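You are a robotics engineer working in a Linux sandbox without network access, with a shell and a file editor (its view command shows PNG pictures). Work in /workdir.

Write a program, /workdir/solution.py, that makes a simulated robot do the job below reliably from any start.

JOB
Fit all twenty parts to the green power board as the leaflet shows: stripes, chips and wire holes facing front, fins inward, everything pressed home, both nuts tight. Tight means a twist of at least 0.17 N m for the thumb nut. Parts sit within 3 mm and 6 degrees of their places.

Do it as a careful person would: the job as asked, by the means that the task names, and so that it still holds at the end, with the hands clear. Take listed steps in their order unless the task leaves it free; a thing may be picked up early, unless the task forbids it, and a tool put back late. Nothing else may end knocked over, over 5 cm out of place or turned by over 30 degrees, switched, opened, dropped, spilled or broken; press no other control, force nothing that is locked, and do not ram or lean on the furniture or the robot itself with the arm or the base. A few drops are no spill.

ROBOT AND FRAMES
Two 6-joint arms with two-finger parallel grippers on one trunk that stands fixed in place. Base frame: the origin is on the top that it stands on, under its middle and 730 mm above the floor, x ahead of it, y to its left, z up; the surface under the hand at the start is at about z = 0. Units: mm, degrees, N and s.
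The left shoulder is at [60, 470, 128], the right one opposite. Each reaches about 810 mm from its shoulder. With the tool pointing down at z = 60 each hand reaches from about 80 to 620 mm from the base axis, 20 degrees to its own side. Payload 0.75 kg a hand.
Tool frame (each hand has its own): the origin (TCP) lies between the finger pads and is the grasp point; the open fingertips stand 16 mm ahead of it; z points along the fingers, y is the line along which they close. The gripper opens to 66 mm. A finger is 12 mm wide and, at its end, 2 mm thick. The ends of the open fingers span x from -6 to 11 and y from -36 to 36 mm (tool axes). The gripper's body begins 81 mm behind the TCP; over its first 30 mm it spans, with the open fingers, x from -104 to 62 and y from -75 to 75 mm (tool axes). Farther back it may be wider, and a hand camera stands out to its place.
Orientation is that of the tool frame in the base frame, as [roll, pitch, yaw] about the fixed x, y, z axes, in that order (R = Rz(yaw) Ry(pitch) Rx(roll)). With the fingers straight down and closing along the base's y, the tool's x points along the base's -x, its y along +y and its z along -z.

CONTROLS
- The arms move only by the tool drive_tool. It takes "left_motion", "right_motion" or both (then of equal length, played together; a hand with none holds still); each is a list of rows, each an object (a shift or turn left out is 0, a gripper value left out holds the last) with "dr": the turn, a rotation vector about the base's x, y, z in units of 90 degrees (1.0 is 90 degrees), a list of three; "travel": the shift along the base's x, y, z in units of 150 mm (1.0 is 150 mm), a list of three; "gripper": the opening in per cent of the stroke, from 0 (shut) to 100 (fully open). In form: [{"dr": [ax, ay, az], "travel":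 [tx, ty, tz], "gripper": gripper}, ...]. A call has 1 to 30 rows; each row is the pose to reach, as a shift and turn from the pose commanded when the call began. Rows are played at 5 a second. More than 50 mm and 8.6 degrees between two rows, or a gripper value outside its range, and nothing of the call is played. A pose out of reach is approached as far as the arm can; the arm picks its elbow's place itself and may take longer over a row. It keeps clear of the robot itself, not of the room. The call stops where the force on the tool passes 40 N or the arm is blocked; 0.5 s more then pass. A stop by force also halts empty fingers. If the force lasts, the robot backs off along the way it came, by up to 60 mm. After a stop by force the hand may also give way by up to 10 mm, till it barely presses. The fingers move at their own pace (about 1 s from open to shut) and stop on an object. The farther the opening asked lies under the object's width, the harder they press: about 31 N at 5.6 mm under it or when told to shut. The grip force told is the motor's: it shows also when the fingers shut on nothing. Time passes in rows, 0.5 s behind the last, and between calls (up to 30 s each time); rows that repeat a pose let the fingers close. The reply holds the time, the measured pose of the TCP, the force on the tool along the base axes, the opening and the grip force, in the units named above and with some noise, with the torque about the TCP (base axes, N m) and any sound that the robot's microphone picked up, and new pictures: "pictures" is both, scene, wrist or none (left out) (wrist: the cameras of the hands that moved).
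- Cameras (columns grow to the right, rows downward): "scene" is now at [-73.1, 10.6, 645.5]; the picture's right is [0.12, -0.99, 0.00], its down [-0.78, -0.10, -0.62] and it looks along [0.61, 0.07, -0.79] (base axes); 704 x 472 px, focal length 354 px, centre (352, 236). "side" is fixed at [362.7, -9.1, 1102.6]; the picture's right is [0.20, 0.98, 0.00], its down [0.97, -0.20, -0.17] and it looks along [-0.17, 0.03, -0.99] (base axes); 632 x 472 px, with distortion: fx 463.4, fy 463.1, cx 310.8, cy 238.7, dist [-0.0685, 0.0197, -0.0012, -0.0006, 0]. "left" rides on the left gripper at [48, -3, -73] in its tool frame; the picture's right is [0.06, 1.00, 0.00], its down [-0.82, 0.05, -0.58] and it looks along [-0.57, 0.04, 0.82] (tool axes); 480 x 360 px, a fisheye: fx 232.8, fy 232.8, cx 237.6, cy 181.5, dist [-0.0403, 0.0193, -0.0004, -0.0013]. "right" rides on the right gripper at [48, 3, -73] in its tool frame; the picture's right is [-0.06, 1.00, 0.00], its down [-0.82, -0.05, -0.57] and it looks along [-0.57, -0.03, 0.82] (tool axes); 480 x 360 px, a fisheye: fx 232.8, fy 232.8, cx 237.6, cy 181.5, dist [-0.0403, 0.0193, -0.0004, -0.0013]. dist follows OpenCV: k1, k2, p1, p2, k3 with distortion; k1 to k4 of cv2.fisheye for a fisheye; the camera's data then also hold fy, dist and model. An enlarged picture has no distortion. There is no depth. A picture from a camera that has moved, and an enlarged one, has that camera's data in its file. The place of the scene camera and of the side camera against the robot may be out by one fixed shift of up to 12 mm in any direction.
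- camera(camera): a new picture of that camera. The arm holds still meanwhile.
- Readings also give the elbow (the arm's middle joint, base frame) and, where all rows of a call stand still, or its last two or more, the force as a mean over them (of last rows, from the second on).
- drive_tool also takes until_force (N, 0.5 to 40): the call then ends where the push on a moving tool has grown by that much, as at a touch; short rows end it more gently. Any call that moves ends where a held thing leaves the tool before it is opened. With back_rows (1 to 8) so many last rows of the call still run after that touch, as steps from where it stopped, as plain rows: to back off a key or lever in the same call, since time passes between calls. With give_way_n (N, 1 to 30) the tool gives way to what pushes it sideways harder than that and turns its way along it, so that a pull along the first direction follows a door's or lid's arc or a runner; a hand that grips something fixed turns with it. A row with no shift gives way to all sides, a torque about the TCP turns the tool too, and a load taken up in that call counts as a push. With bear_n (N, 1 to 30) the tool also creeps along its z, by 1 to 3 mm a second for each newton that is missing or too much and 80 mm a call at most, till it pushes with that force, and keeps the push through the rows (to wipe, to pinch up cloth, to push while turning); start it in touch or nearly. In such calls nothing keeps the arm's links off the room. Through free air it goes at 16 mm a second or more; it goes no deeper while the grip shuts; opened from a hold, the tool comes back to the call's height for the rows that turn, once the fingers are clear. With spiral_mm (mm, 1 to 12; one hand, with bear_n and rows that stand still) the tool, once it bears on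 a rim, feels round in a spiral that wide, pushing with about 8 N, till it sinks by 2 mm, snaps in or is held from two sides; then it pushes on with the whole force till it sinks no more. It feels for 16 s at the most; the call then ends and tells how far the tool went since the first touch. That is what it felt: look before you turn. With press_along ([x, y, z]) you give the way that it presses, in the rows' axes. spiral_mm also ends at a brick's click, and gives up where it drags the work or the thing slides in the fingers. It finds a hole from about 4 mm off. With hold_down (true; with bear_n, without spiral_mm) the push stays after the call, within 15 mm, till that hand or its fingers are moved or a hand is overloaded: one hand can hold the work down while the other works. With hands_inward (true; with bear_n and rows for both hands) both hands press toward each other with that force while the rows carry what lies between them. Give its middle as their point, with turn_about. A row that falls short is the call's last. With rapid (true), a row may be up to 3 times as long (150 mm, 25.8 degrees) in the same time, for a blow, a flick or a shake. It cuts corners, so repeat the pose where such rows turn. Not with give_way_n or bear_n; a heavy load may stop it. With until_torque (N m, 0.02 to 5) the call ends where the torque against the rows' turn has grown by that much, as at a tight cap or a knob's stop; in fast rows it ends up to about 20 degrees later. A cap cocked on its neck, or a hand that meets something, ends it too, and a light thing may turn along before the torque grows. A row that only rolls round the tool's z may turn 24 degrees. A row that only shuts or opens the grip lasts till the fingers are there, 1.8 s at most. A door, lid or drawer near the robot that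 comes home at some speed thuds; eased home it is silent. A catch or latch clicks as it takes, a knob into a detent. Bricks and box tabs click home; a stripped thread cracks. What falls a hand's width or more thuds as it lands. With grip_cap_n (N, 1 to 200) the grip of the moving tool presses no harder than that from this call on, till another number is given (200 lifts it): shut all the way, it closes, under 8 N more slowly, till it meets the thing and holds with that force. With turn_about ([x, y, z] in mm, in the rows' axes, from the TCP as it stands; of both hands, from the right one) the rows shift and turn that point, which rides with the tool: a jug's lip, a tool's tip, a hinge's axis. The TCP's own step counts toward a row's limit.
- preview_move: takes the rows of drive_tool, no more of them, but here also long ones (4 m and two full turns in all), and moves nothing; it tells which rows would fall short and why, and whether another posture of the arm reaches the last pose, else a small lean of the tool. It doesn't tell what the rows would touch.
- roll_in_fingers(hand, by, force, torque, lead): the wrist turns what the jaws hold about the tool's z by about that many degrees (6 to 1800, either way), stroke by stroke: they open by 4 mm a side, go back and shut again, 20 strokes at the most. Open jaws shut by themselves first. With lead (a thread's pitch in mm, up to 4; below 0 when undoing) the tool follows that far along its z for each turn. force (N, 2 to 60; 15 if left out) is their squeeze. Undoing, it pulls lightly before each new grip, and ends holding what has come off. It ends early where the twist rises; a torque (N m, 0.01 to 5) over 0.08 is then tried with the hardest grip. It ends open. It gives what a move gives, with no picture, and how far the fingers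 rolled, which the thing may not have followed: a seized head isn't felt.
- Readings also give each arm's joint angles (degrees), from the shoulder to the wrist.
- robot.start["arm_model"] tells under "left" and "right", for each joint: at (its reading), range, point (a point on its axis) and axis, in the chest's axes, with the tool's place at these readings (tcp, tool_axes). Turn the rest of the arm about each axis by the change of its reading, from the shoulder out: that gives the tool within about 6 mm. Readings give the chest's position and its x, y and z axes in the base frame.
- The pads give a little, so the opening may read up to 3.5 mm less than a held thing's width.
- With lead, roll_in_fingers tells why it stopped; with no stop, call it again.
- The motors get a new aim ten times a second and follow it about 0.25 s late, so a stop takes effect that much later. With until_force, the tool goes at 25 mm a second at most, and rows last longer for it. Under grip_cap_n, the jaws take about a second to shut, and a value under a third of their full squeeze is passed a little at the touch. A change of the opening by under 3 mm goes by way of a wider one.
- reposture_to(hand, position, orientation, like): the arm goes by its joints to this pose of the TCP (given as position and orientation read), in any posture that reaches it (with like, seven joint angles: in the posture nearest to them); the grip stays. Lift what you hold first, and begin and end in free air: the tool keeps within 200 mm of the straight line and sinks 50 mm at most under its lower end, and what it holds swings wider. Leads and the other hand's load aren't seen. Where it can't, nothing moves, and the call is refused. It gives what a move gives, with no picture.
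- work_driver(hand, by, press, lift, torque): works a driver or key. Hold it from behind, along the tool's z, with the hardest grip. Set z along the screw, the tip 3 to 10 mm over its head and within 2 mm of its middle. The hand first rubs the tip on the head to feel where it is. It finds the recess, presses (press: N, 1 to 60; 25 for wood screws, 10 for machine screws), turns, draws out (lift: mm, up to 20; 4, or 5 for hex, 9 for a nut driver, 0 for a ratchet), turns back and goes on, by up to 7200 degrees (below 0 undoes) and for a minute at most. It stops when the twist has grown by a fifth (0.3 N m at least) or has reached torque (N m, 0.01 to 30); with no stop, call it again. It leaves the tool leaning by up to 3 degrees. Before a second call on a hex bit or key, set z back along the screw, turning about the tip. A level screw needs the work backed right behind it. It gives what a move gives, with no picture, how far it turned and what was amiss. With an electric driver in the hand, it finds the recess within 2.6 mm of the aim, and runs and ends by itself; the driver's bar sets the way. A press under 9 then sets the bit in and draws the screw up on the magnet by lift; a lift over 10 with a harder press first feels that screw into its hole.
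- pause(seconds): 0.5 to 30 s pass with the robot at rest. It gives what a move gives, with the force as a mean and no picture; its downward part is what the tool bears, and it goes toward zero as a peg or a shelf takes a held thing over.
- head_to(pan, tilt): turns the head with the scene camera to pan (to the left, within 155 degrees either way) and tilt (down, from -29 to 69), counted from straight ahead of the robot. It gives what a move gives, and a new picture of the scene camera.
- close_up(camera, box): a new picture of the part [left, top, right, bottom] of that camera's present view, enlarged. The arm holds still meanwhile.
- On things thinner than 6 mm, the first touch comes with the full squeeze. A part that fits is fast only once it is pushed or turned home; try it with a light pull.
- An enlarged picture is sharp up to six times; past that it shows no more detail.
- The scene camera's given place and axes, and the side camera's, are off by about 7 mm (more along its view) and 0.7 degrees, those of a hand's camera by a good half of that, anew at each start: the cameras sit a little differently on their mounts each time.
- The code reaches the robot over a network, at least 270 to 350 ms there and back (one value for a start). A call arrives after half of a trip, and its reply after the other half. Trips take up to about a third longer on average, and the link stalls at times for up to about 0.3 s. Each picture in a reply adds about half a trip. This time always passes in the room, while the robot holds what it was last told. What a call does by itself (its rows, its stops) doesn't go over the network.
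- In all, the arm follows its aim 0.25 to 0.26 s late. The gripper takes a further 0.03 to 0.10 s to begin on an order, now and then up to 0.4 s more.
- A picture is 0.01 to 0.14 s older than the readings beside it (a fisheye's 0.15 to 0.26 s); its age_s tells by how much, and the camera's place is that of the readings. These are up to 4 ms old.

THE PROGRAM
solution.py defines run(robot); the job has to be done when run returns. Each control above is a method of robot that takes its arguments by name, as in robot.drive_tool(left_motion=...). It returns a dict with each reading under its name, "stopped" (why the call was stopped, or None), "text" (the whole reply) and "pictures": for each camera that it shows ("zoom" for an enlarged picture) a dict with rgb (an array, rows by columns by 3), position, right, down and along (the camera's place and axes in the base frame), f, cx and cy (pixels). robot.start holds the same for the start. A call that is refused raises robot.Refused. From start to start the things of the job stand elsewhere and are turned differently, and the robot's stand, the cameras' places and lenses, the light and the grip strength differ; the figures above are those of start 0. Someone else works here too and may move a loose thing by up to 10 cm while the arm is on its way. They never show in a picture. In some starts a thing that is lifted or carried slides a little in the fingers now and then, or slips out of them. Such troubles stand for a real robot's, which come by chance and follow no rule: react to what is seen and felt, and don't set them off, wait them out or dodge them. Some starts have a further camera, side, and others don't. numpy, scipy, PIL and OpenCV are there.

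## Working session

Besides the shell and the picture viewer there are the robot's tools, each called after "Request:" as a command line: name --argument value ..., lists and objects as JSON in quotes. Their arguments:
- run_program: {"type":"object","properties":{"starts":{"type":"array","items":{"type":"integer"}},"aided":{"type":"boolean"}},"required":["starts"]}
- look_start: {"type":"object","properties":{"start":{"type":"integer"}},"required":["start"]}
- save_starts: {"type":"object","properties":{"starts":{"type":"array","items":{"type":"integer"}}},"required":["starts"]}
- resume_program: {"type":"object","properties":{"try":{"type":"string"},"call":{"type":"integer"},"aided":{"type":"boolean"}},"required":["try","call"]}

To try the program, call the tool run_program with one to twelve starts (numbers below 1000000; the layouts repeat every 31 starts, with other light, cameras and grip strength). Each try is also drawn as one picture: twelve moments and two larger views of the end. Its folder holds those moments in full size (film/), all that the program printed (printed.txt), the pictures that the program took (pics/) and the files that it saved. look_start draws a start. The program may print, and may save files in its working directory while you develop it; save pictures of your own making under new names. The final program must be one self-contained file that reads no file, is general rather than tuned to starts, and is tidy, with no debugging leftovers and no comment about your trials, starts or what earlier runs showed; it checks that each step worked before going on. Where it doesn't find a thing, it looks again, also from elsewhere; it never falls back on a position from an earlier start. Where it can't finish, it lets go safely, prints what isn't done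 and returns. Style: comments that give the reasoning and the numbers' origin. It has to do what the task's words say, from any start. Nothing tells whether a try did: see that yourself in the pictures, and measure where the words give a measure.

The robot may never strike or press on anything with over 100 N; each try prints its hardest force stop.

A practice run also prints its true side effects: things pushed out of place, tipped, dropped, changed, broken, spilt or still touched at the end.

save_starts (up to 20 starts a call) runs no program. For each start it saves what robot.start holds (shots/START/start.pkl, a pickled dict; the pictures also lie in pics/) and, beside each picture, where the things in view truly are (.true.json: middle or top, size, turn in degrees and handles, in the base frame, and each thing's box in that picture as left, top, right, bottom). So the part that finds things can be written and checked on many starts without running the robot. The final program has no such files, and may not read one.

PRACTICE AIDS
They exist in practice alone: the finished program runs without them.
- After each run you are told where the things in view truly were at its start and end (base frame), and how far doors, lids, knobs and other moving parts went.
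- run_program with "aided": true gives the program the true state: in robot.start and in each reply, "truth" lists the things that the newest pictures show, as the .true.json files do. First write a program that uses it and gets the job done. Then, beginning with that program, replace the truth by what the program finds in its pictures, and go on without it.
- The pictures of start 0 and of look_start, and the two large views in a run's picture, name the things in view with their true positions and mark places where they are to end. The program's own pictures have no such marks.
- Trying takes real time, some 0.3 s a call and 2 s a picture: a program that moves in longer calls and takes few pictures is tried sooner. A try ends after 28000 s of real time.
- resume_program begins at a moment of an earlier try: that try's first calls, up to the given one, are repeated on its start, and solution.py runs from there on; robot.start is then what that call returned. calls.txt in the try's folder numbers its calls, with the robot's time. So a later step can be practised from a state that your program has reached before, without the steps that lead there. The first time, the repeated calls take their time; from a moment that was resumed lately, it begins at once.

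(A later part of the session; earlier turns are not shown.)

```bash
cd /workdir && cat src/d_arm.py
```

```text
# ------------------------------------------------------------------------------------------------
# One arm. Its readings lie up to 25 mm and 7 degrees from the truth, but steadily so: the hand's
# camera measures the difference, and it is kept as an error of the joint angles.
# ------------------------------------------------------------------------------------------------

JOINTS = [0, 1, 3, 4, 5, 6]                    # the third of the seven readings never moves
DOWN = pose(yaw=180, roll=180)                 # fingers down, closing along y, camera in front
TIPS = pose(2.5, 0, 16)                        # the middle between the fingertips, in the tool frame
FULL_OPENING = 66.0
WIDE = (80, 10, 400, 330)                      # the part of a hand's picture that looks past the fingers
# Friction stops each joint this far short of its aim (the shoulder's share grows with the reach),
# and the arm's weight pulls the joints off their aims by about the second set of angles.
PLAY, PLAY_PER_MM = np.array([0.1, 0.3, 0.4, 0.2, 0.25, 0.2]), np.array([0, 0.0015, 0, 0, 0, 0])
USUAL_SAG, SAG_SPREAD = np.array([0, 0.7, 0.55, -0.1, -0.2, 0]), np.array([0.5, 1, 1, 0.5, 0.5, 0.5])
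# The joints' springs in N mm per square degree, so that force x (mm per degree) / this is degrees.
STIFFNESS = np.array([13.0, 80.0, 70.0, 10.0, 11.0, 3.2])


class Trouble(Exception):
    """A step didn't work."""


class Link:
    """The robot, with its newest readings."""

    def __init__(self, robot):
        self.robot, self.reading = robot, robot.start
        self.heard = ''           # sounds since this was last emptied

    def call(self, name, **arguments):
        try:
            reply = getattr(self.robot, name)(**arguments)
        except self.robot.Refused as refusal:
            raise Trouble(f'the robot refused: {refusal}') from refusal
        if 'left_position' in reply:
            self.reading = reply
        self.heard += str(reply.get('heard', ''))
        dbg_call(name, arguments, reply)  #DBG
        return reply

    def close_up(self, camera, pixels, size, least):
        """An enlarged picture that holds the pixels, at least `least` wide."""
        middle = (pixels.min(0) + pixels.max(0)) / 2
        half = np.minimum(np.maximum(np.ptp(pixels, axis=0), least), size) / 2
        middle = np.clip(middle, half, size - half)
        frame = [int(round(v)) for v in np.r_[middle - half, middle + half]]
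        return self.call('close_up', camera=camera, box=frame)['pictures']['zoom']


@functools.lru_cache(maxsize=64)
def fingers(opening):
    return Shape(finger_pair(opening))


@functools.lru_cache(maxsize=64)
def hand(opening):
    return Shape(finger_pair(opening) + gripper_body())


@functools.lru_cache(maxsize=64)
def hand_skin(opening):
    wedges, knuckles, shanks = (finger_pair(opening)[k::3] for k in range(3))
    return np.vstack([skin(wedges, 10), skin(knuckles, 1), skin(shanks, 3), skin(gripper_body(), 6)])


def blend(samples, q):
    """A smooth blend of (joint angles, value) samples that passes through the last one."""
    if not samples:
        return np.zeros(6)
    seen, values = (np.array(v) for v in zip(*samples[-60:]))

    def likeness(a, b, width):
        return np.exp(-0.5 * (((a[:, None] - b) / (width * np.array([1, 1, 1, 1, 1, 2]))) ** 2).sum(2))

    weights = np.linalg.solve(4 + likeness(seen, seen, 45) + 0.1 * np.eye(len(seen)), values)
    here, last = (4 + likeness(np.array([q, seen[-1]]), seen, 45)) @ weights
    return here + (values[-1] - last) * likeness(q[None], seen[-1:], 25)[0, 0]


class Arm:
    def __init__(self, link, side):
        self.link, self.side = link, side
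        start = link.reading
        model, chest = start['arm_model'][side], np.array(start['chest position'])
        self.rest, self.limits = np.array(model['at'])[JOINTS], np.array(model['range'])[JOINTS]
        self.points, self.axes = np.array(model['point'])[JOINTS] + chest, np.array(model['axis'])[JOINTS]
        self.axes /= norm(self.axes, axis=1)[:, None]
        self.sense = np.sign(self.axes[0, 2])    # the left arm's rolling joints count the other way
        self.rest_tool = pose(*(np.array(model['tcp']) + chest))
        self.rest_tool[:3, :3] = Rotation.from_matrix(np.array(model['tool_axes']).T).as_matrix()
        self.lens = {k: v for k, v in start['pictures'][side].items() if k != 'rgb'}
        self.lens_size = np.array(start['pictures'][side]['rgb'].shape[1::-1])
        self.mount = inv(self.read()) @ camera_pose(self.lens)
        self.fixes = []           # (joint angles as read, their error) of each look
        self.sag, self.sags = USUAL_SAG, []      # as it is now, and (joint angles, sag) at earlier stops
        self.command = self.read()               # the pose that the rows have come to
        self.adrift = True        # whether that is unsure, as it is after a stop
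        self.held = None          # (shape, pose in the tool frame) of what the fingers hold
        self.parked = self.meets = False         # whether it is out of the way, or at the other hand

    # Kinematics

    def forward(self, q, jacobian=False):
        T, axes, points = np.eye(4), [], []
        for axis, point, angle in zip(self.axes, self.points, q - self.rest):
            axes.append(T[:3, :3] @ axis)
            points.append(apply(T, point))
            turn = step(np.r_[point, axis * angle])
            turn[:3, 3] -= turn[:3, :3] @ point
            T = T @ turn
        T = T @ self.rest_tool
        if jacobian:
            return T, np.r_[np.radians(np.cross(axes, T[:3, 3] - points)).T, np.transpose(axes)]
        return T

    def posture(self, T):
        """Rough joint angles for a pose, if there are any. The last three axes meet in the wrist."""
        wrist = apply(T @ inv(self.rest_tool), self.points[4]) - self.points[1]
        upper, fore, span = norm(self.points[2] - self.points[1]), norm(self.points[4] - self.points[2]), norm(wrist)
        if not 100 < span < upper + fore - 1:
            return None
        heading, slope = np.degrees([np.arctan2(wrist[1], wrist[0]), np.arccos(wrist[2] / span)])
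        # The elbow sits 11 degrees ahead of the line that the shoulder's angle is counted to.
        shoulder = slope - np.degrees(np.arccos((upper ** 2 + span ** 2 - fore ** 2) / (2 * upper * span))) - 11
        forearm = slope + np.degrees(np.arccos((fore ** 2 + span ** 2 - upper ** 2) / (2 * fore * span)))
        z = (inv(pose(yaw=heading, pitch=forearm)) @ T)[:3, :3]
        twist, bend, roll = np.degrees([np.arctan2(z[1, 2], z[0, 2]), np.arctan2(norm(z[:2, 2]), z[2, 2]),
                                        np.arctan2(z[2, 1], -z[2, 0])])
        return np.array([self.sense * heading, shoulder, forearm - shoulder, self.sense * twist, bend, self.sense * roll])

    def solve(self, T, q=None):
        """Joint angles for a pose, from a guess or in the usual posture; None if there are none."""
        q = self.posture(T) if q is None else q
        for _ in range(0 if q is None else 40):
            now, jacobian = self.forward(q, True)
            miss = np.r_[T[:3, 3] - now[:3, 3], unstep(T @ inv(now))[3:]]
            if norm(miss) < 1e-3:
                return np.r_[q[:5], wrap(q[5])]
            change = np.linalg.lstsq(jacobian, miss, rcond=None)[0]
            q = q + change * min(1, 15 / np.abs(change).max())
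        return None

    def get(self, name):
        return np.array(self.link.reading[f'{self.side}_{name}'])

    def read(self):
        return pose(*self.get('position'), *self.get('orientation')[::-1])

    def joints(self):
        q = self.get('joint angles')[JOINTS]
        exact = self.solve(self.read(), q)
        return q if exact is None else exact

    def error(self, q):
        return blend(self.fixes, q)

    def tool(self):
        """Where the tool truly is, as far as is known."""
        q = self.joints()
        return self.forward(q + self.error(q))

    def aim(self, T):
        """The joint readings at which the tool truly has the pose T; None if it's out of reach."""
        true = self.solve(T)
        if true is None:
            return None
        q = true - self.error(true - self.error(true))
        inside = (q > self.limits[:, 0] + 2) & (q < self.limits[:, 1] - 2)
        return q if inside.all() else None

    def outward(self, T):
        """The level direction from the shoulder to a pose, and the distance."""
        way = np.r_[T[:2, 3] - self.points[0, :2], 0]
        return way / norm(way), norm(way)

    def within_reach(self, T):
        """A pose in free air, drawn towards the shoulder as far as it has to be."""
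        drawn = (pose(*-by * self.outward(T)[0]) @ T for by in (0, 10, 20, 35, 60, 100))
        return next((T for T in drawn if (q := self.aim(T)) is not None and q[2] > 24), T)

    # Moves

    def rows(self, path):
        return [{'travel': ((T[:3, 3] - self.command[:3, 3]) / 150).tolist(),
                 'dr': (unstep(T @ inv(self.command))[3:] / 90).tolist()} for T in path]

    def drive(self, path, opening=None, **options):
        """Commands a list of poses, five a second."""
        for first in range(0, len(path), 25):
            rows = self.rows(path[first:first + 25])
            if opening is not None:
                rows[0]['gripper'] = float(np.clip(100 * opening / FULL_OPENING, 0, 100))
            reply = self.link.call('drive_tool', **{self.side + '_motion': rows}, **options)
            self.command = path[first + len(rows) - 1]
            # A stop leaves the arm slack where it is; a search that ran out leaves it pulling sideways.
            if reply['stopped'] or 'spiral_mm' in options or any('out of reach' in key for key in reply):
                self.command, self.adrift = self.forward(self.joints() - self.sag), True
                if not reply['stopped']:
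                    self.regain_command()
                break
        self.check_hold()
        return reply

    def check_hold(self):
        if self.held and self.get('opening') < 0.3:
            self.held = None
            raise Trouble('it slipped out of the fingers')

    def by_joints(self, q):
        """Goes by the joints. Rows only tell changes; this move, to a pose given in full, makes the command known."""
        T = self.forward(q - self.sag)
        turn = Rotation.from_matrix(T[:3, :3]).as_euler('xyz', degrees=True)
        reply = self.link.call('reposture_to', hand=self.side, position=T[:3, 3].tolist(), orientation=turn.tolist(),
                               like=np.insert(q, 2, 0).tolist())
        self.command, self.adrift = T, False
        if reply['stopped']:
            self.command, self.adrift = self.forward(self.joints() - self.sag), True
        return reply

    def regain_command(self):
        with contextlib.suppress(Trouble):
            self.by_joints(self.joints())

    def swing(self, T):
        """Goes to a true pose through free air, for moves that turn the hand a long way."""
        self.sag, self.parked = USUAL_SAG, False
        reply = self.by_joints(self.needed(T))
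        self.check_hold()
        if reply['stopped']:
            raise Trouble('the hand met something')

    def commanded(self):
        q = self.solve(self.command, self.joints())
        return self.joints() if q is None else q

    def between(self, q0, q1, share):
        """A pose on the straight way. The hand turns as its joints would, so the wrist can't wind past its stop."""
        T = self.forward(q0 + share * (q1 - q0))
        T[:3, 3] = (1 - share) * self.forward(q0)[:3, 3] + share * self.forward(q1)[:3, 3]
        return T

    def line(self, q0, q1, pace):
        """Rows from q0 to q1 that start and end gently, at most `pace` mm and 8 degrees apart."""
        marks = [self.between(q0, q1, s) for s in np.linspace(0, 1, 9)]
        angle = 8 * max(norm(unstep(b @ inv(a))[3:]) for a, b in zip(marks, marks[1:]))
        count = int(np.ceil(1.3 * max(norm(marks[-1][:3, 3] - marks[0][:3, 3]) / pace, angle / 8, 0.1)))
        return [self.between(q0, q1, 0.5 * t + 0.5 * t * t * (3 - 2 * t)) for t in np.arange(1, count + 1) / count]

    def needed(self, T):
        q = self.aim(T)
        if q is None:
            raise Trouble('out of reach')
        return q

    def clears_itself(self, T):
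        """Whether the hand can come down on T without meeting the arm's own base."""
        outward, reach = self.outward(T)
        if reach > 280:
            return True
        # The command may lie some millimetres lower and nearer than the pose that it brings about.
        joints = [self.aim(pose(*(shift - 5 * outward)) @ T) for shift in ((0, 0, 105), (0, 0, 50), (0, 0, -6))]
        if any(q is None for q in joints):
            return False
        path = self.line(self.commanded(), joints[0], 45)[::4] + [self.forward(q) for q in joints]
        reply = self.link.call('preview_move', **{self.side + '_motion': self.rows(path)})
        return not any('fall short' in key for key in reply)

    def lead(self, q, change):
        """What a command needs beyond the angles q for the joints to go on the way of `change`."""
        reach = self.outward(self.forward(q))[1]
        return np.clip(change / 0.1, -1, 1) * (PLAY + PLAY_PER_MM * reach) - self.sag

    def move(self, T, opening=None, pace=45.0, free=True):
        """Goes straight to the true pose T.

        The first row takes up the joints' play, so that all of them set off together. A short move
        through `free` air shows how far the sag was misjudged.
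        """
        self.parked = False
        if free and self.adrift:
            self.regain_command()
        q0, q1 = self.joints(), self.needed(T)
        early, late = self.solve(self.between(q0, q1, 0.05), q0), self.solve(self.between(q0, q1, 0.95), q1)
        if early is None or late is None:
            raise Trouble('out of reach')
        start = q0 + self.lead(q0, 20 * (early - q0))
        far = np.abs(q1 - q0)[:3].max() > 15
        if far:
            self.sags.append((q0, self.sag))
            weights = [np.exp(-0.5 * (norm((q - q1)[1:3]) / 15) ** 2) for q, _ in self.sags]
            self.sag = np.average([USUAL_SAG] + [sag for _, sag in self.sags], 0, [0.1] + weights)
        path = self.line(self.commanded(), start, 45) + self.line(start, q1 + self.lead(q1, 20 * (q1 - late)), pace)
        reply = self.drive(path + path[-1:] * int(far), opening)
        if free and reply['stopped']:
            raise Trouble('the hand met something')
        if free and not far:
            self.sag = self.sag + 0.5 * np.minimum(np.abs(q1 - q0) / 0.1, 1) * np.clip(self.joints() - q1, -0.6, 0.6)
            self.sag = np.clip(self.sag, USUAL_SAG - SAG_SPREAD, USUAL_SAG + SAG_SPREAD)
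        note('    moved', unstep(inv(T @ DOWN) @ self.tool() @ DOWN), 'sag', self.sag, 'far' if far else '')  #DBG

    def miss(self, T, point):
        return apply(self.tool(), point) - apply(T, point)

    def home_in(self, T, point, aside, height=2.0, tries=3):
        """Moves to T until a point in the tool frame is that near its goal. Gives what is still missing."""
        for _ in range(tries):
            self.move(T, pace=12)
            miss = self.miss(T, point)
            if norm(miss[:2]) < aside and abs(miss[2]) < height:
                break
        return miss

    def press(self, T, force, point):
        """Bears down, at a point in the tool frame, on what holds the tool at the true pose T.

        Each joint is bent by just what that force asks of it, so that nothing is pushed sideways.
        """
        q = self.needed(T)
        tool, jacobian = self.forward(q, True)
        lever = apply(tool, point) - tool[:3, 3]
        sinking = -(jacobian[2] + np.radians(np.cross(jacobian[3:].T, lever)[:, 2]))
        downward = np.linalg.solve(jacobian, [0, 0, -3, 0, 0, 0])
        path = self.line(self.commanded(), q + self.lead(q, downward) + force * sinking / STIFFNESS, 5)
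        return self.drive(path + path[-1:] * 2)

    def slacken(self, opening=None):
        """Takes the command back to where the arm is."""
        path = self.line(self.commanded(), self.joints() - self.sag, 8)
        return self.drive(path + path[-1:] * (1 if opening is None else 2), opening)

    def rolled(self):
        """How far the last joint stands from its middle, counted like `roll`."""
        return self.sense * self.joints()[5]

    def roll(self, angle, pace=20.0, **options):
        """Turns the last joint alone, clockwise from above for a positive angle."""
        turns = np.linspace(0, angle, int(np.ceil(abs(angle) / pace)) + 1)[1:]
        return self.drive([self.command @ pose(yaw=a) for a in turns], **options)

    def grip(self, opening):
        return self.drive([self.command], float(min(opening, FULL_OPENING)))

    # Looks

    def view(self, points=None):
        """A picture of the hand's camera: a wide one, or an enlarged one of points in the tool frame."""
        if points is None:
            pixels = np.reshape(WIDE, (2, 2))
        else:
            p = apply(inv(self.mount), points)
            radius = np.hypot(p[:, 0], p[:, 1])[:, None] + 1e-9
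            pixels = self.lens['f'] * p[:, :2] / radius * np.arctan2(radius, p[:, 2:]) + (self.lens['cx'], self.lens['cy'])
            pixels = np.clip(np.vstack([pixels - 12, pixels + 12]), WIDE[:2], WIDE[2:])
        picture = self.link.close_up(self.side, pixels, self.lens_size, 80)
        return View(picture, self.tool() @ self.mount)

    def carried(self, tool):
        """The fingers and what they hold, for the tool at a given pose."""
        things = [(fingers(round(float(self.get('opening')))), tool)]
        return things + ([(self.held[0], tool @ self.held[1])] if self.held else [])

    def measure_mount(self):
        """The camera sits some millimetres off its stated place; the fingertips show by how much.

        A look at another opening has to bear the result out.
        """
        for count, opening in enumerate((40, 26, 48, 32)):
            self.grip(opening)
            view = self.view(apply(TIPS, [(x, y, z) for x in (-15, 15) for y in (-40, 40) for z in (0, -30)]))
            view.T = self.mount
            tips = Shape(finger_pair(float(self.get('opening'))))
            fit = Fit([view], [(tips, np.eye(4))], [], self.mount, [4, 4, 5, 0.15, 0.15, 0.3])
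            dbg_fit('mount', fit, view)  #DBG
            if fit.quality > 0.6:
                agrees = count and norm(fit.step[:3]) < 1.5
                self.mount = self.mount @ step(-fit.step / 2) if agrees else inv(fit.move) @ self.mount
                if agrees:
                    return
        raise Trouble('the fingers are not seen')

    def take_bearings(self, things, pivot):
        """Looks at things whose poses are known and learns where the tool is. Gives the picture."""
        view, q = self.view(), self.joints()
        cover = self.carried(view.T @ inv(self.mount))
        near = self.fixes and np.abs(q - self.fixes[-1][0]).max() < 15
        doubts = [[1.5, 1.5, 2, 0.7, 0.7, 0.7]] if near else []
        fit, move = None, np.eye(4)
        for doubt in doubts + ([[4, 4, 4, 1.5, 1.5, 1.5]] if self.fixes else []):
            fit = Fit([view], things, cover, pivot, doubt)
            if fit.quality > 0.65:
                break
        if not fit or fit.quality <= 0.65:
            for _, rough in find(view, things, pivot, 45, range(-9, 10, 3), 1.8, cover=cover)[:3]:
                other = Fit([view], [(shape, rough @ T) for shape, T in things], cover, rough @ pivot, [3, 3, 9, 3, 3, 2.5])
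                if not fit or other.quality > fit.quality:
                    fit, move = other, rough
                if fit.quality > 0.65:
                    break
        dbg_fit('bearings', fit, view, unstep(inv(pivot) @ fit.move @ move @ pivot))  #DBG
        if fit.quality < 0.5 or fit.count < 60:
            return None
        view.T = inv(fit.move @ move) @ view.T
        true = self.solve(view.T @ inv(self.mount), q)
        # Once both supports have been seen, a great jump means that one has been shifted, or mistaken.
        if true is None or (len(self.fixes) > 1 and norm(unstep(inv(pivot) @ fit.move @ move @ pivot)[:3]) > 22):
            return None
        self.fixes.append((q, wrap(true - q)))
        return view
```

```bash
cd /workdir && cat src/f_bench.py src/g_plan.py
```

```text
# ------------------------------------------------------------------------------------------------
# What stands where. All poses are in one world frame: the base frame as the head's camera sees it,
# levelled on the board.
# ------------------------------------------------------------------------------------------------

BOARD_HEIGHT, MAT_HEIGHT = 22.0, 14.0          # top faces of the board and of the foam, over the table


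class Bench:
    """The three supports, that is the board and the left and the right mat, and the parts on them."""

    def __init__(self, link):
        self.link, self.parts = link, kit()
        self.shapes = {'board': Shape(board()), 'left': Shape(mat(125, 122.5)), 'right': Shape(mat(100, 110))}
        self.table = Shape(table()), np.eye(4)
        self.T = {}
        self.head = self.eye = None
        self.first_views = []     # the table as it was at first

    def place(self, part):
        return self.T['board'] @ part.place

    def on(self, support, but=None):
        """A support and its parts. The board's own print is a better guide than parts that have play."""
        if support == 'board':
            parts = [(p.shape.blank, p.T) for p in self.parts if p.state == 'fitted' and p is not but]
        else:
            parts = [(p.shape, p.T) for p in self.parts if p.state == 'packed' and p.side == support and p is not but]
        return [(self.shapes[support], self.T[support]), *parts]

    def everything(self, but=None):
        return [thing for support in self.T for thing in self.on(support, but)] + [self.table]

    def nearest(self, point):
        return min(self.T, key=lambda support: norm(self.T[support][:2, 3] - point[:2]))

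    def bare(self):
        """A place on the table, in front of the board's jig, that both hands reach."""
        return np.array([self.T['board'][0, 3] - 180, 0])

    def ground(self, point):
        """The height of the support or the table under a point."""
        things = [(self.shapes[support], T) for support, T in self.T.items()]
        return max(0.0, 200 - cast(things, np.r_[point[:2], 200], np.array([[0, 0, -1.0]]))[0][0])

    def view(self, points):
        """An enlarged picture of the head's camera that holds the points."""
        p = apply(inv(self.eye), points)
        pixels = self.head['f'] * p[:, :2] / p[:, 2:] + (self.head['cx'], self.head['cy'])
        return View(self.link.close_up('scene', pixels, self.head['size'], self.head['size'] / 6), self.eye)

    def overview(self):
        return [self.view([(x, y + side, 0) for x in (90, 560) for side in (-200, 200)]) for y in (340, 0, -340)]

    def search(self, things, about, reach, yaws, doubt):
        """The pose of a group of things that stands within `reach` of the pose `about`."""
        def placed(T):
            return [(shape, T @ own) for shape, own in things]

        view = self.view(corners(things[0][0], about, reach) * (1, 1, 0))
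        for _, move in find(view, placed(about), about, reach, yaws, 3.0)[:3]:
            T = move @ about
            close = self.view(np.vstack([corners(shape, own, 8) for shape, own in placed(T)]))
            fit = Fit([close], placed(T), [], T, doubt)
            dbg_fit('search', fit, close)  #DBG
            if fit.quality > 0.55:
                return fit.move @ T
        raise Trouble('the board or a mat is not seen')

    def survey(self, tilt):
        picture = self.link.call('head_to', pan=0, tilt=tilt)['pictures']['scene']
        self.head = {k: picture[k] for k in ('f', 'cx', 'cy')} | {'size': np.array(picture['rgb'].shape[1::-1])}
        self.eye = camera_pose(picture)
        T = self.search([(self.shapes['board'], np.eye(4))], pose(340, 40, BOARD_HEIGHT), 110, range(-12, 13, 4),
                        [3, 3, 10, 1, 1, 2])
        # The head's camera errs mostly along its view, and the board is level at a known height.
        ray = T[:3, 3] - self.eye[:3, 3]
        self.T['board'] = pose(*(T[:3, 3] + ray * (BOARD_HEIGHT - T[2, 3]) / ray[2]), yaw_of(T))
        self.eye = self.T['board'] @ inv(T) @ self.eye
        for side, y in (('left', 385), ('right', -290)):
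            self.find_mat(side, pose(330, y, MAT_HEIGHT), 140, 48)
        self.first_views = self.overview()
        note('board', {k: unstep(v) for k, v in self.T.items()})  #DBG

    def find_mat(self, side, about, reach, turn):
        packed = [p for p in self.parts if p.side == side and p.state == 'packed']
        things = [(self.shapes[side], np.eye(4))] + [(p.shape, p.rest) for p in packed]
        T = self.search(things, about, reach, range(-turn, turn + 1, 4), [3, 3, 0.5, 0.1, 0.1, 3])
        self.T[side] = pose(*T[:2, 3], MAT_HEIGHT, yaw_of(T))
        for part in packed:
            part.T = self.T[side] @ part.rest

    def sightings(self, part):
        """Places at which the head seems to see a lost part, the plainest first."""
        known = self.everything(part)
        gone = [(p.shape, self.T[p.side] @ p.rest) for p in self.parts if p.state != 'packed']
        found = [spot for view, first in zip(self.overview(), self.first_views)
                 for spot in spots(view, part.shape, known, (first, gone), 4)]
        points = [point for _, point in sorted(found, key=lambda spot: -spot[0])]
        return [p for k, p in enumerate(points) if all(norm(p - other) > 20 for other in points[:k])]
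# ------------------------------------------------------------------------------------------------
# Choosing grips. A route is a list of grips: the first picks the part up and the last fits it.
# Usually they are one. A part that lies on its side is turned upright by handing it over.
# Costs are weighed so that a millimetre of missing room counts 2 and ten degrees of lean count 1.
# ------------------------------------------------------------------------------------------------

CLEAR = 108.0              # height at which things cross the table; the highest part ends at 90
MEETING = (200, 0, 220)    # where the hands meet: over the bare table in front of the board
LEANS = (0, 8, -8, 15, -15, 22, -22, 30, -30, 38, -38, 45, -45)

# `pose` is the tool's in the part's frame; `twin` is the turn of the part that the grip takes for upright.
Grip = collections.namedtuple('Grip', 'cost arm pose width opening twin', defaults=[np.eye(4)])


def cheapest(grips):
    return sorted((grip for grip in grips if grip.cost < np.inf), key=lambda grip: grip.cost)


def opened(width, play=14):
    return round(min(width + play, FULL_OPENING))


def embraces(part, grip, width):
    """Whether the fingertips are the first of the hand to meet the part."""
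    return gap(apply(grip, hand_skin(round(width + 2))), [(part.shape, np.eye(4))]) > 0


def strain(arm, tool, opening, things):
    """The cost of having the hand at a pose among the things."""
    q = arm.aim(tool)
    if q is None or arm.aim(raised(tool, 25)) is None or abs(q[5]) > 168 or abs(q[3]) > 110:
        return np.inf
    points = apply(tool, hand_skin(opening))
    room, body = gap(points, things), points[hand_skin(opening)[:, 2] < -60, 2].min()
    # A straight elbow or wrist makes the hand hard to steer; a low body may meet what has no model.
    return np.inf if room <= 0 else (2 * max(0, 5 - room) + 0.2 * max(0, 50 - q[2]) + 0.3 * max(0, 30 - q[4])
                                     + 0.02 * max(0, abs(q[5]) - 90) + 0.2 * max(0, 55 - body))


def fitting_grips(part, arms, bench):
    grips = []
    for (rank, (width, frame)), half in itertools.product(enumerate(part.pinches), (0, 180)):
        # A nut has to turn about the wrist's axis. Other parts are tipped a little by a leaning hand's push.
        for lean in (0,) if part.stop else LEANS:
            grip = grip_at(frame @ pose(yaw=half), lean)
            for arm in arms if embraces(part, grip, width) else ():
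                cost = strain(arm, bench.place(part) @ grip, opened(width, 8), bench.on('board', part))
                grips.append(Grip(cost + 1.5 * rank + 0.07 * abs(lean), arm, grip, width, opened(width)))
    # A packed part is kept the way round that it came, if that can be done.
    extra = [0] + [8 * (part.state == 'packed')] * len(part.twins)
    return cheapest(g._replace(cost=g.cost + cost, pose=twin @ g.pose, twin=twin)
                    for g in cheapest(grips) for twin, cost in zip(part.twins, extra))


def holding_grips(part, arms):
    """Grips from all sides. Where there is room the tips go past the middle, which holds round things better."""
    grips = []
    for (width, frame), half, lean in itertools.product(part.holds, (0, 180), range(0, 360, 15)):
        for depth, cost in ((2, 0), (0, 1), (-4, 4)):
            grip = grip_at(frame @ pose(yaw=half), lean) @ pose(z=depth)
            if embraces(part, grip, width):
                cost += 0.08 * norm(frame[:3, 3] - part.shape.middle)
                grips += [Grip(cost, arm, grip, width, opened(width)) for arm in arms]
    return grips


def as_pick(grip, part, things):
    """The grip, with the cost of picking the part up with it added."""
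    tool = part.T @ grip.pose
    tilt, askew = slant(tool[:3, 2], (0, 0, -1)), abs(90 - slant(tool[:3, 1], (0, 0, 1)))
    if tilt > 50:
        return grip._replace(cost=np.inf)
    cost, opening = min((strain(grip.arm, tool, opened(grip.width, play), things) + extra, opened(grip.width, play))
                        for play, extra in ((14, 0), (8, 3)))
    repeats = sum(norm(T[:3, 3] - tool[:3, 3]) < 12 and angle_between(T, tool) < 20 for T in part.tried)
    return grip._replace(cost=grip.cost + cost + 0.03 * tilt + 0.05 * askew + 3 * repeats, opening=opening)


def crowding(a, b):
    """The cost of two hands' holding a part together, while either of them opens."""
    room = 30.0
    for one, other in ((a, b), (b, a)):
        shut = round(other.width)
        room = min(room, gap(apply(one.pose, hand_skin(one.opening)), [(hand(shut), other.pose)]),
                   gap(apply(other.pose, hand_skin(shut)), [(hand(one.opening), one.pose)]))
        if room < 3:
            return np.inf
    return max(0, 9 - room)


def partner(grip, others):
    """The best grip of the other hand to hold the part together with this one, with the cost of that added."""
    angles = np.degrees(np.arccos(np.clip([g.pose[:3, 2] @ grip.pose[:3, 2] for g in others], -1, 1)))
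    facing = cheapest(g._replace(cost=g.cost + 0.04 * (180 - angle))
                      for g, angle in zip(others, angles) if angle > 84 and g.arm is not grip.arm)
    tried = (g._replace(cost=g.cost + crowding(grip, g)) for g in facing[:40])
    return next(iter(cheapest(itertools.islice((g for g in tried if g.cost < np.inf), 3))), None)


def routes(part, arms, bench):
    """The routes for a part, the cheapest first. One that ends with None only takes it to the bare table."""
    things, ends = bench.everything(part), fitting_grips(part, arms, bench)
    direct = cheapest(as_pick(grip, part, things) for grip in ends)
    yield from ([grip] for grip in direct if grip.cost < 12)
    starts = cheapest(as_pick(grip, part, things) for grip in holding_grips(part, arms))
    others = [(grip.cost, [grip]) for grip in direct if grip.cost >= 12]
    for arm in arms:
        own = [start for start in starts if start.arm is arm][:60]
        others += [(start.cost + end.cost + 4, [start, end]) for start in own if (end := partner(start, ends))]
        others += [(start.cost + (25 if norm(part.T[:2, 3] - bench.bare()) > 90 else 50), [start, None]) for start in own[:10]]
    yield from (route for _, route in sorted(others, key=lambda other: other[0])[:60])


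def meeting(part, hands):
    """A pose of the part at which two hands, given as (arm, tool's pose in the part's frame), both reach it well."""
    across = sum(arm.sense * grip[:3, 2] for arm, grip in hands)
    level = step(np.r_[0, 0, 0, Rotation.align_vectors([[0, 1, 0]], [across])[0].as_rotvec(degrees=True)])
    best, least = None, np.inf
    for spin, yaw in itertools.product(range(0, 360, 15), (0, -20, 20)):
        T, cost = pose(*MEETING, yaw, spin) @ level @ pose(*-part.shape.middle), 0.0
        for (arm, grip), back in itertools.product(hands, (0, 80)):
            tool = T @ grip @ pose(z=-back)
            q = arm.aim(tool)
            if q is None or max(abs(q[3]), abs(q[5])) > 160 or apply(tool, hand_skin(40))[:, 2].min() < CLEAR:
                cost = np.inf
                break
            cost += 0.02 * abs(q[3]) + 0.01 * abs(q[5]) + 0.3 * max(0, 35 - q[4]) + 0.3 * max(0, q[4] - 110)
        if cost < least:
            best, least = T, cost
    return best
```

```bash
cd /workdir && head -260 src/h_job.py
```

```text
# ------------------------------------------------------------------------------------------------
# The hands' work
# ------------------------------------------------------------------------------------------------

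ROLL = 150.0               # how far the wrist rolls either way in a stroke; its stops lie at 175
TIGHT = 0.24               # N m beyond the wrist's friction: 0.17 is asked for, and the fingers slip from about 0.3


class Hands:
    """Getting about, and measuring parts with the hands' cameras."""

    def __init__(self, robot):
        self.link = Link(robot)
        self.arms = {side: Arm(self.link, side) for side in ('left', 'right')}
        self.bench = Bench(self.link)

    def dump(self):  #DBG
        return dict(arms={s: {k: v for k, v in a.__dict__.items() if k not in ('link', 'held')} for s, a in self.arms.items()}, held={s: a.held and ([p.shape for p in self.bench.parts].index(a.held[0]), a.held[1]) for s, a in self.arms.items()}, parts=[(p.T, p.state, p.tried) for p in self.bench.parts], bench={k: getattr(self.bench, k) for k in ('T', 'head', 'eye')}, views=[dbg_pack(v) for v in self.bench.first_views] if DBG.views else [], n=DBG.n)  #DBG

    def lowest(self, arm, tool):
        return min(apply(T, shape.points)[:, 2].min() if k else (T @ TIPS)[2, 3] - 4
                   for k, (shape, T) in enumerate(arm.carried(tool)))

    def rise(self, arm):
        """Gets the hand into free air."""
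        if arm.meets:
            arm.meets = False
            if not arm.held:
                arm.move(arm.tool() @ pose(z=-70), pace=15, free=False)
            arm.swing(pose(270, -270 * arm.sense, 230) @ DOWN)
        tool = arm.tool()
        short = CLEAR - self.lowest(arm, tool)
        if short > 8:
            arm.move(arm.within_reach(raised(tool, short + 4)), pace=25)

    def travel(self, arm, T, opening=None):
        """Up, across and down to T."""
        self.rise(arm)
        short = CLEAR - self.lowest(arm, T)
        if short > 8:
            arm.move(arm.within_reach(raised(T, short)), opening)
            arm.move(arm.within_reach(T), pace=25)
        else:
            arm.move(arm.within_reach(T), opening)

    def park(self, arm):
        """Up and outward, where the arm hides neither the board nor a mat from the head."""
        if not arm.parked:
            self.rise(arm)
            arm.move(pose(350, -500 * arm.sense, 280) @ DOWN, opening=40)
            arm.parked = True

    def call_up(self, arm):
        """Clears the way for an arm. The first time, it looks at the board and at its mat from high up."""
        for other in self.arms.values():
            if other is not arm:
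                self.park(other)
        if len(arm.fixes) < 2:
            self.rise(arm)
            for support, aside in (('board', pose(-40, -60 * arm.sense)), (arm.side, pose())):
                T = self.bench.T[support] @ aside
                for shift in ((-40, 0, 160), (-70, 20, 190)):
                    arm.move(pose(*(T[:3, 3] + shift)) @ DOWN, opening=FULL_OPENING)
                    if arm.take_bearings(self.bench.on(support), T):
                        break
                else:
                    raise Trouble('no bearings')

    def bearings(self, arm, support, near, but=None):
        view = arm.take_bearings(self.bench.on(support, but), pose(*near[:2, 3], self.bench.T[support][2, 3]))
        if not view:
            raise Trouble('no bearings')
        return view

    def measure_part(self, arm, part, others, T, pivot, doubt, view=None):
        """Fits a part, thought to be at T, in the given picture of the hand's camera or in a close one."""
        tool = arm.tool()
        view = view or arm.view(apply(inv(tool), corners(part.shape, T, 4)))
        fit = Fit([view], [(part.shape, T)], others + arm.carried(tool)[:1], pivot, doubt)
        dbg_fit('part', fit, view)  #DBG
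        return fit

    def measure_hold(self, arm, part, others, doubt):
        """Finds how the part sits in the fingers. It may have slid, or pivoted between them."""
        tool = arm.tool()
        T = tool @ arm.held[1]
        view = arm.view(apply(inv(tool), corners(part.shape, T, 6)))
        arm.check_hold()
        for doubt in (doubt, [2.5, 1, 5, 2, 6, 2], [3, 1, 8, 2, 16, 2], [5, 2, 6, 8, 10, 8]):
            fit = self.measure_part(arm, part, others, T, tool @ TIPS, doubt, view)
            if fit.quality > 0.55:
                arm.held = (part.shape, inv(tool) @ fit.move @ T)
                note('  hold', unstep(inv(TIPS) @ arm.held[1] @ part.planned @ TIPS))  #DBG
                return view
        raise Trouble('it is not seen in the fingers')

    def seat(self, arm, part, height):
        """How far the part stands off its place, as a step; None if it isn't seen there.

        Its holes leave it little play but in height: it is about that high, or stands on its pins.
        """
        place = self.bench.place(part)
        view, others = self.bearings(arm, 'board', place, part), self.bench.on('board', part)
        fits = [(self.measure_part(arm, part, others, raised(place, h), place, [0.5, 0.5, 2, 2, 2, 2], view), h)
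                for h in (height, height + 5)]
        fit, height = max(fits, key=lambda pair: pair[0].quality)
        note('  SITS' if arm.held else 'RESULT', part.name, 'q%.2f' % fit.quality, fit.step + (0, 0, height, 0, 0, 0))  #DBG
        return fit.step + (0, 0, height, 0, 0, 0) if fit.quality > 0.55 else None

    def sits(self, arm, part, height=0.0):
        off = self.seat(arm, part, height)
        return off is not None and norm(off[:2]) < 2 and off[2] < height + 2.3 and norm(off[3:]) < 5


class Searching(Hands):
    """Finding a part that has fallen or been moved."""

    def candidates(self, view, part, spot, ways):
        """Poses that the part may have near a spot, fitted to the view; the likeliest first."""
        known, ground = self.bench.everything(part), self.bench.ground(spot)
        usual = (self.bench.T[part.side] @ part.rest, self.bench.place(part))
        poses = [T for T in usual if norm(T[:2, 3] - spot[:2]) < 25 + part.shape.radius]
        # It may also lie on top of other parts.
        for height in (ground, spot[2]) if spot[2] > ground + 12 else (ground,):
            poses += guesses(view, part.shape, ways, spot, height, known)
        return self.refined([view], part, poses, [2, 2, 2, 7, 7, 7])

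    def refined(self, views, part, poses, doubt):
        known = self.bench.everything(part)
        fits = [(Fit(views, [(part.shape, T)], known, pose(*apply(T, part.shape.middle)), doubt), T) for T in poses]
        return sorted(((fit, fit.move @ T) for fit, T in fits), key=lambda pair: -pair[0].score)

    def hover(self, point, height):
        """Brings the nearer hand over a point, and lets it take bearings if a support is in view."""
        arm = min(self.arms.values(), key=lambda arm: arm.outward(pose(*point))[1])
        self.call_up(arm)
        self.travel(arm, pose(*point[:2], height) @ DOWN, FULL_OPENING)
        with contextlib.suppress(Trouble):
            self.bearings(arm, self.bench.nearest(point + (60, 0, 0)), pose(*point))
        return arm

    def examine(self, part, view, spot, ways):
        """Tells whether the part lies at a spot of a view. A hand's camera has to bear it out from above."""
        found = self.candidates(view, part, spot, ways)
        dbg_fit('guess', found[0][0], view)  #DBG
        if max(fit.quality for fit, _ in found) < 0.4:
            return False
        middle = apply(found[0][1], part.shape.middle)
        arm = self.hover(middle, CLEAR + 22)
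        close = arm.view(apply(inv(arm.tool()), corners(part.shape, found[0][1], part.shape.radius)))
        poses = [T for _, T in found[:4] + self.candidates(close, part, middle * (1, 1, 0), ways)[:4]]
        poses = [T for _, T in self.refined([view, close], part, poses, [3, 3, 4, 5, 5, 5])[:2]]
        poses += [poses[0] @ turn for turn in part.doubles]
        fit, T = self.refined([view, close], part, poses, [1, 1, 1, 3, 3, 3])[0]
        dbg_fit('found', Fit([close], [(part.shape, T)], self.bench.everything(part), T, [.5] * 6), close, np.r_[fit.quality, fit.score, apply(T, part.shape.middle), T[2, :3]])  #DBG
        if fit.quality < 0.55 or fit.count < 50:
            return False
        part.T, part.state = T, 'stray'
        for state, usual, rise in (('packed', self.bench.T[part.side] @ part.rest, 0), ('set', self.bench.place(part), part.stop)):
            # Its pins or its thread hold it if it stands this near; all turns of a nut are alike.
            offs = [unstep(inv(usual) @ T @ twin) for twin in part.twins]
            if any(norm(off[:2]) < 2.5 and off[2] < rise + 2.3 and norm(off[3:5]) < 5 and abs(off[5]) < 16 for off in offs):
                part.T, part.state = raised(usual, max(0, offs[0][2]) if rise else 0), state
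        note('FOUND', part.name, part.state, unstep(part.T))  #DBG
        return True

    def locate(self, part):
        """Looks with the head, and then with the hands behind whatever may hide the part from it."""
        bench, ways = self.bench, ways_to_lie(part.shape)
        for arm in self.arms.values():
            self.park(arm)
        for side in self.arms:
            with contextlib.suppress(Trouble):
                bench.find_mat(side, bench.T[side], 50, 20)
        spots_seen = bench.sightings(part)[:5]
        note('SPOTS', np.array(spots_seen).round().tolist())  #DBG
        views = [bench.view(spot + (20 + 1.5 * part.shape.radius) * np.vstack([np.eye(3), -np.eye(3)])) for spot in spots_seen]
        if any(self.examine(part, view, spot, ways) for view, spot in zip(views, spots_seen)):
            return
        stations = [bench.T['board'][:3, 3] + (x, y, 0) for x in (-190, -50, 80) for y in (-230, -80, 80, 230)]
        stations += [bench.T[side][:3, 3] + (x, 0, 0) for side in self.arms for x in (-110, 50)]
        for point in sorted(stations, key=lambda point: norm(point[:2] - part.T[:2, 3])):
            arm = self.hover(point, 200)
            known = bench.everything(part) + arm.carried(arm.tool())
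            near = [spot for _, spot in spots(arm.view(), part.shape, known, count=3) if norm(spot[:2] - point[:2]) < 160]
            views = [arm.view(apply(inv(arm.tool()), corners(part.shape, pose(*spot), 20))) for spot in near]
            if any(self.examine(part, view, spot, ways) for view, spot in zip(views, near)):
                return
        raise Trouble('it is nowhere to be seen')


class Fetching(Searching):
    """Getting a part into a grip that suits its place."""

    def choose_route(self, part):
        for route in routes(part, self.arms.values(), self.bench):
            if route[1:] and route[1] and meeting(part, [(grip.arm, grip.pose) for grip in route]) is None:
                continue
            if route[0].arm.clears_itself(part.T @ route[0].pose):
                twin = (route[-1] or route[0]).twin
                part.T = part.T @ twin
                note('GRIP', part.name, [g and (g.arm.side, round(float(g.cost), 1), g.width, unstep(inv(twin) @ g.pose @ TIPS @ inv(DOWN)).round().astype(int).tolist()) for g in route])  #DBG
                return [grip and grip._replace(pose=inv(twin) @ grip.pose) for grip in route]
        raise Trouble('no grip reaches it')

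    def sight(self, arm, part):
        """Looks at the part that is to be picked. In its mat it can only be shifted and turned a little."""
        if part.state == 'packed':
            view = self.bearings(arm, part.side, part.T)
            fit = self.measure_part(arm, part, self.bench.on(part.side, part), part.T, part.T, [1.5, 1.5, 0.3, 0.2, 0.2, 2], view)
        else:
            with contextlib.suppress(Trouble):
                self.bearings(arm, self.bench.nearest(part.T[:3, 3]), part.T)
            middle = pose(*apply(part.T, part.shape.middle))
            fit = self.measure_part(arm, part, self.bench.everything(part), part.T, middle, [2.5, 2.5, 2.5, 2, 2, 2])
        if fit.quality < 0.55:
            raise Trouble('it is not where it was')
        part.T = fit.move @ part.T

    def shut_on(self, arm, part, T, grip):
        """Grips the part that stands at T. The fingers draw it into line, but not along their faces."""
        arm.grip(0)
        note('  shut', unstep(inv(T @ grip.pose @ TIPS) @ arm.tool() @ TIPS), 'width', grip.width, arm.get('opening'))  #DBG
        if not max(0.3, grip.width - 6) < arm.get('opening') < grip.width + 3:
            arm.grip(grip.opening)
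            raise Trouble('the fingers did not get it')
        off = unstep(inv(T @ grip.pose @ TIPS) @ arm.tool() @ TIPS) * (1, 0, 1, 0, 1, 0)
        arm.held, part.state = (part.shape, inv(grip.pose @ TIPS @ step(off) @ inv(TIPS))), 'held'
        part.planned = grip.pose  #DBG

    def pick(self, part, grip):
        arm, tips, packed = grip.arm, TIPS[:3, 3], part.state == 'packed'
        tool = part.T @ grip.pose
        part.tried.append(tool)
        # The hand comes down as steeply as it can with a finger on either side.
        up = (0, 0, 1) - tool[2, 1] * tool[:3, 1]
        up /= norm(up)
        over = ((apply(part.T, part.shape.points) - apply(tool, tips)) @ up).max()
        self.travel(arm, pose(*up * (over + 24)) @ tool, grip.opening)
        self.sight(arm, part)
        arm.home_in(pose(*up * 9) @ part.T @ grip.pose, tips, 3)
        self.sight(arm, part)
        goal = part.T @ grip.pose
        if norm(arm.home_in(goal, tips, 1.3)) > 5:
            raise Trouble('the fingers did not get down to it')
        if not packed and apply(goal, tips)[2] < self.bench.ground(goal[:3, 3]) + 2:
            arm.press(raised(goal, -2), 2, tips)          # only the touch tells the height well enough for a flat thing
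        self.shut_on(arm, part, part.T, grip)
        gripped = arm.tool()
        arm.move(raised(gripped, 25), pace=8, free=False)
        if packed and not self.mat_stayed(arm, part):
            arm.move(gripped, pace=8, free=False)
            arm.held = None
            arm.grip(grip.opening)
            raise Trouble('its mat came along')

    def mat_stayed(self, arm, part):
        """The mats are light: a part that binds in its hole takes its mat along."""
        view = arm.view()
        fit = Fit([view], self.bench.on(part.side), arm.carried(arm.tool()), pose(*part.T[:3, 3]), [1.5, 1.5, 2, 0.7, 0.7, 0.7])
```

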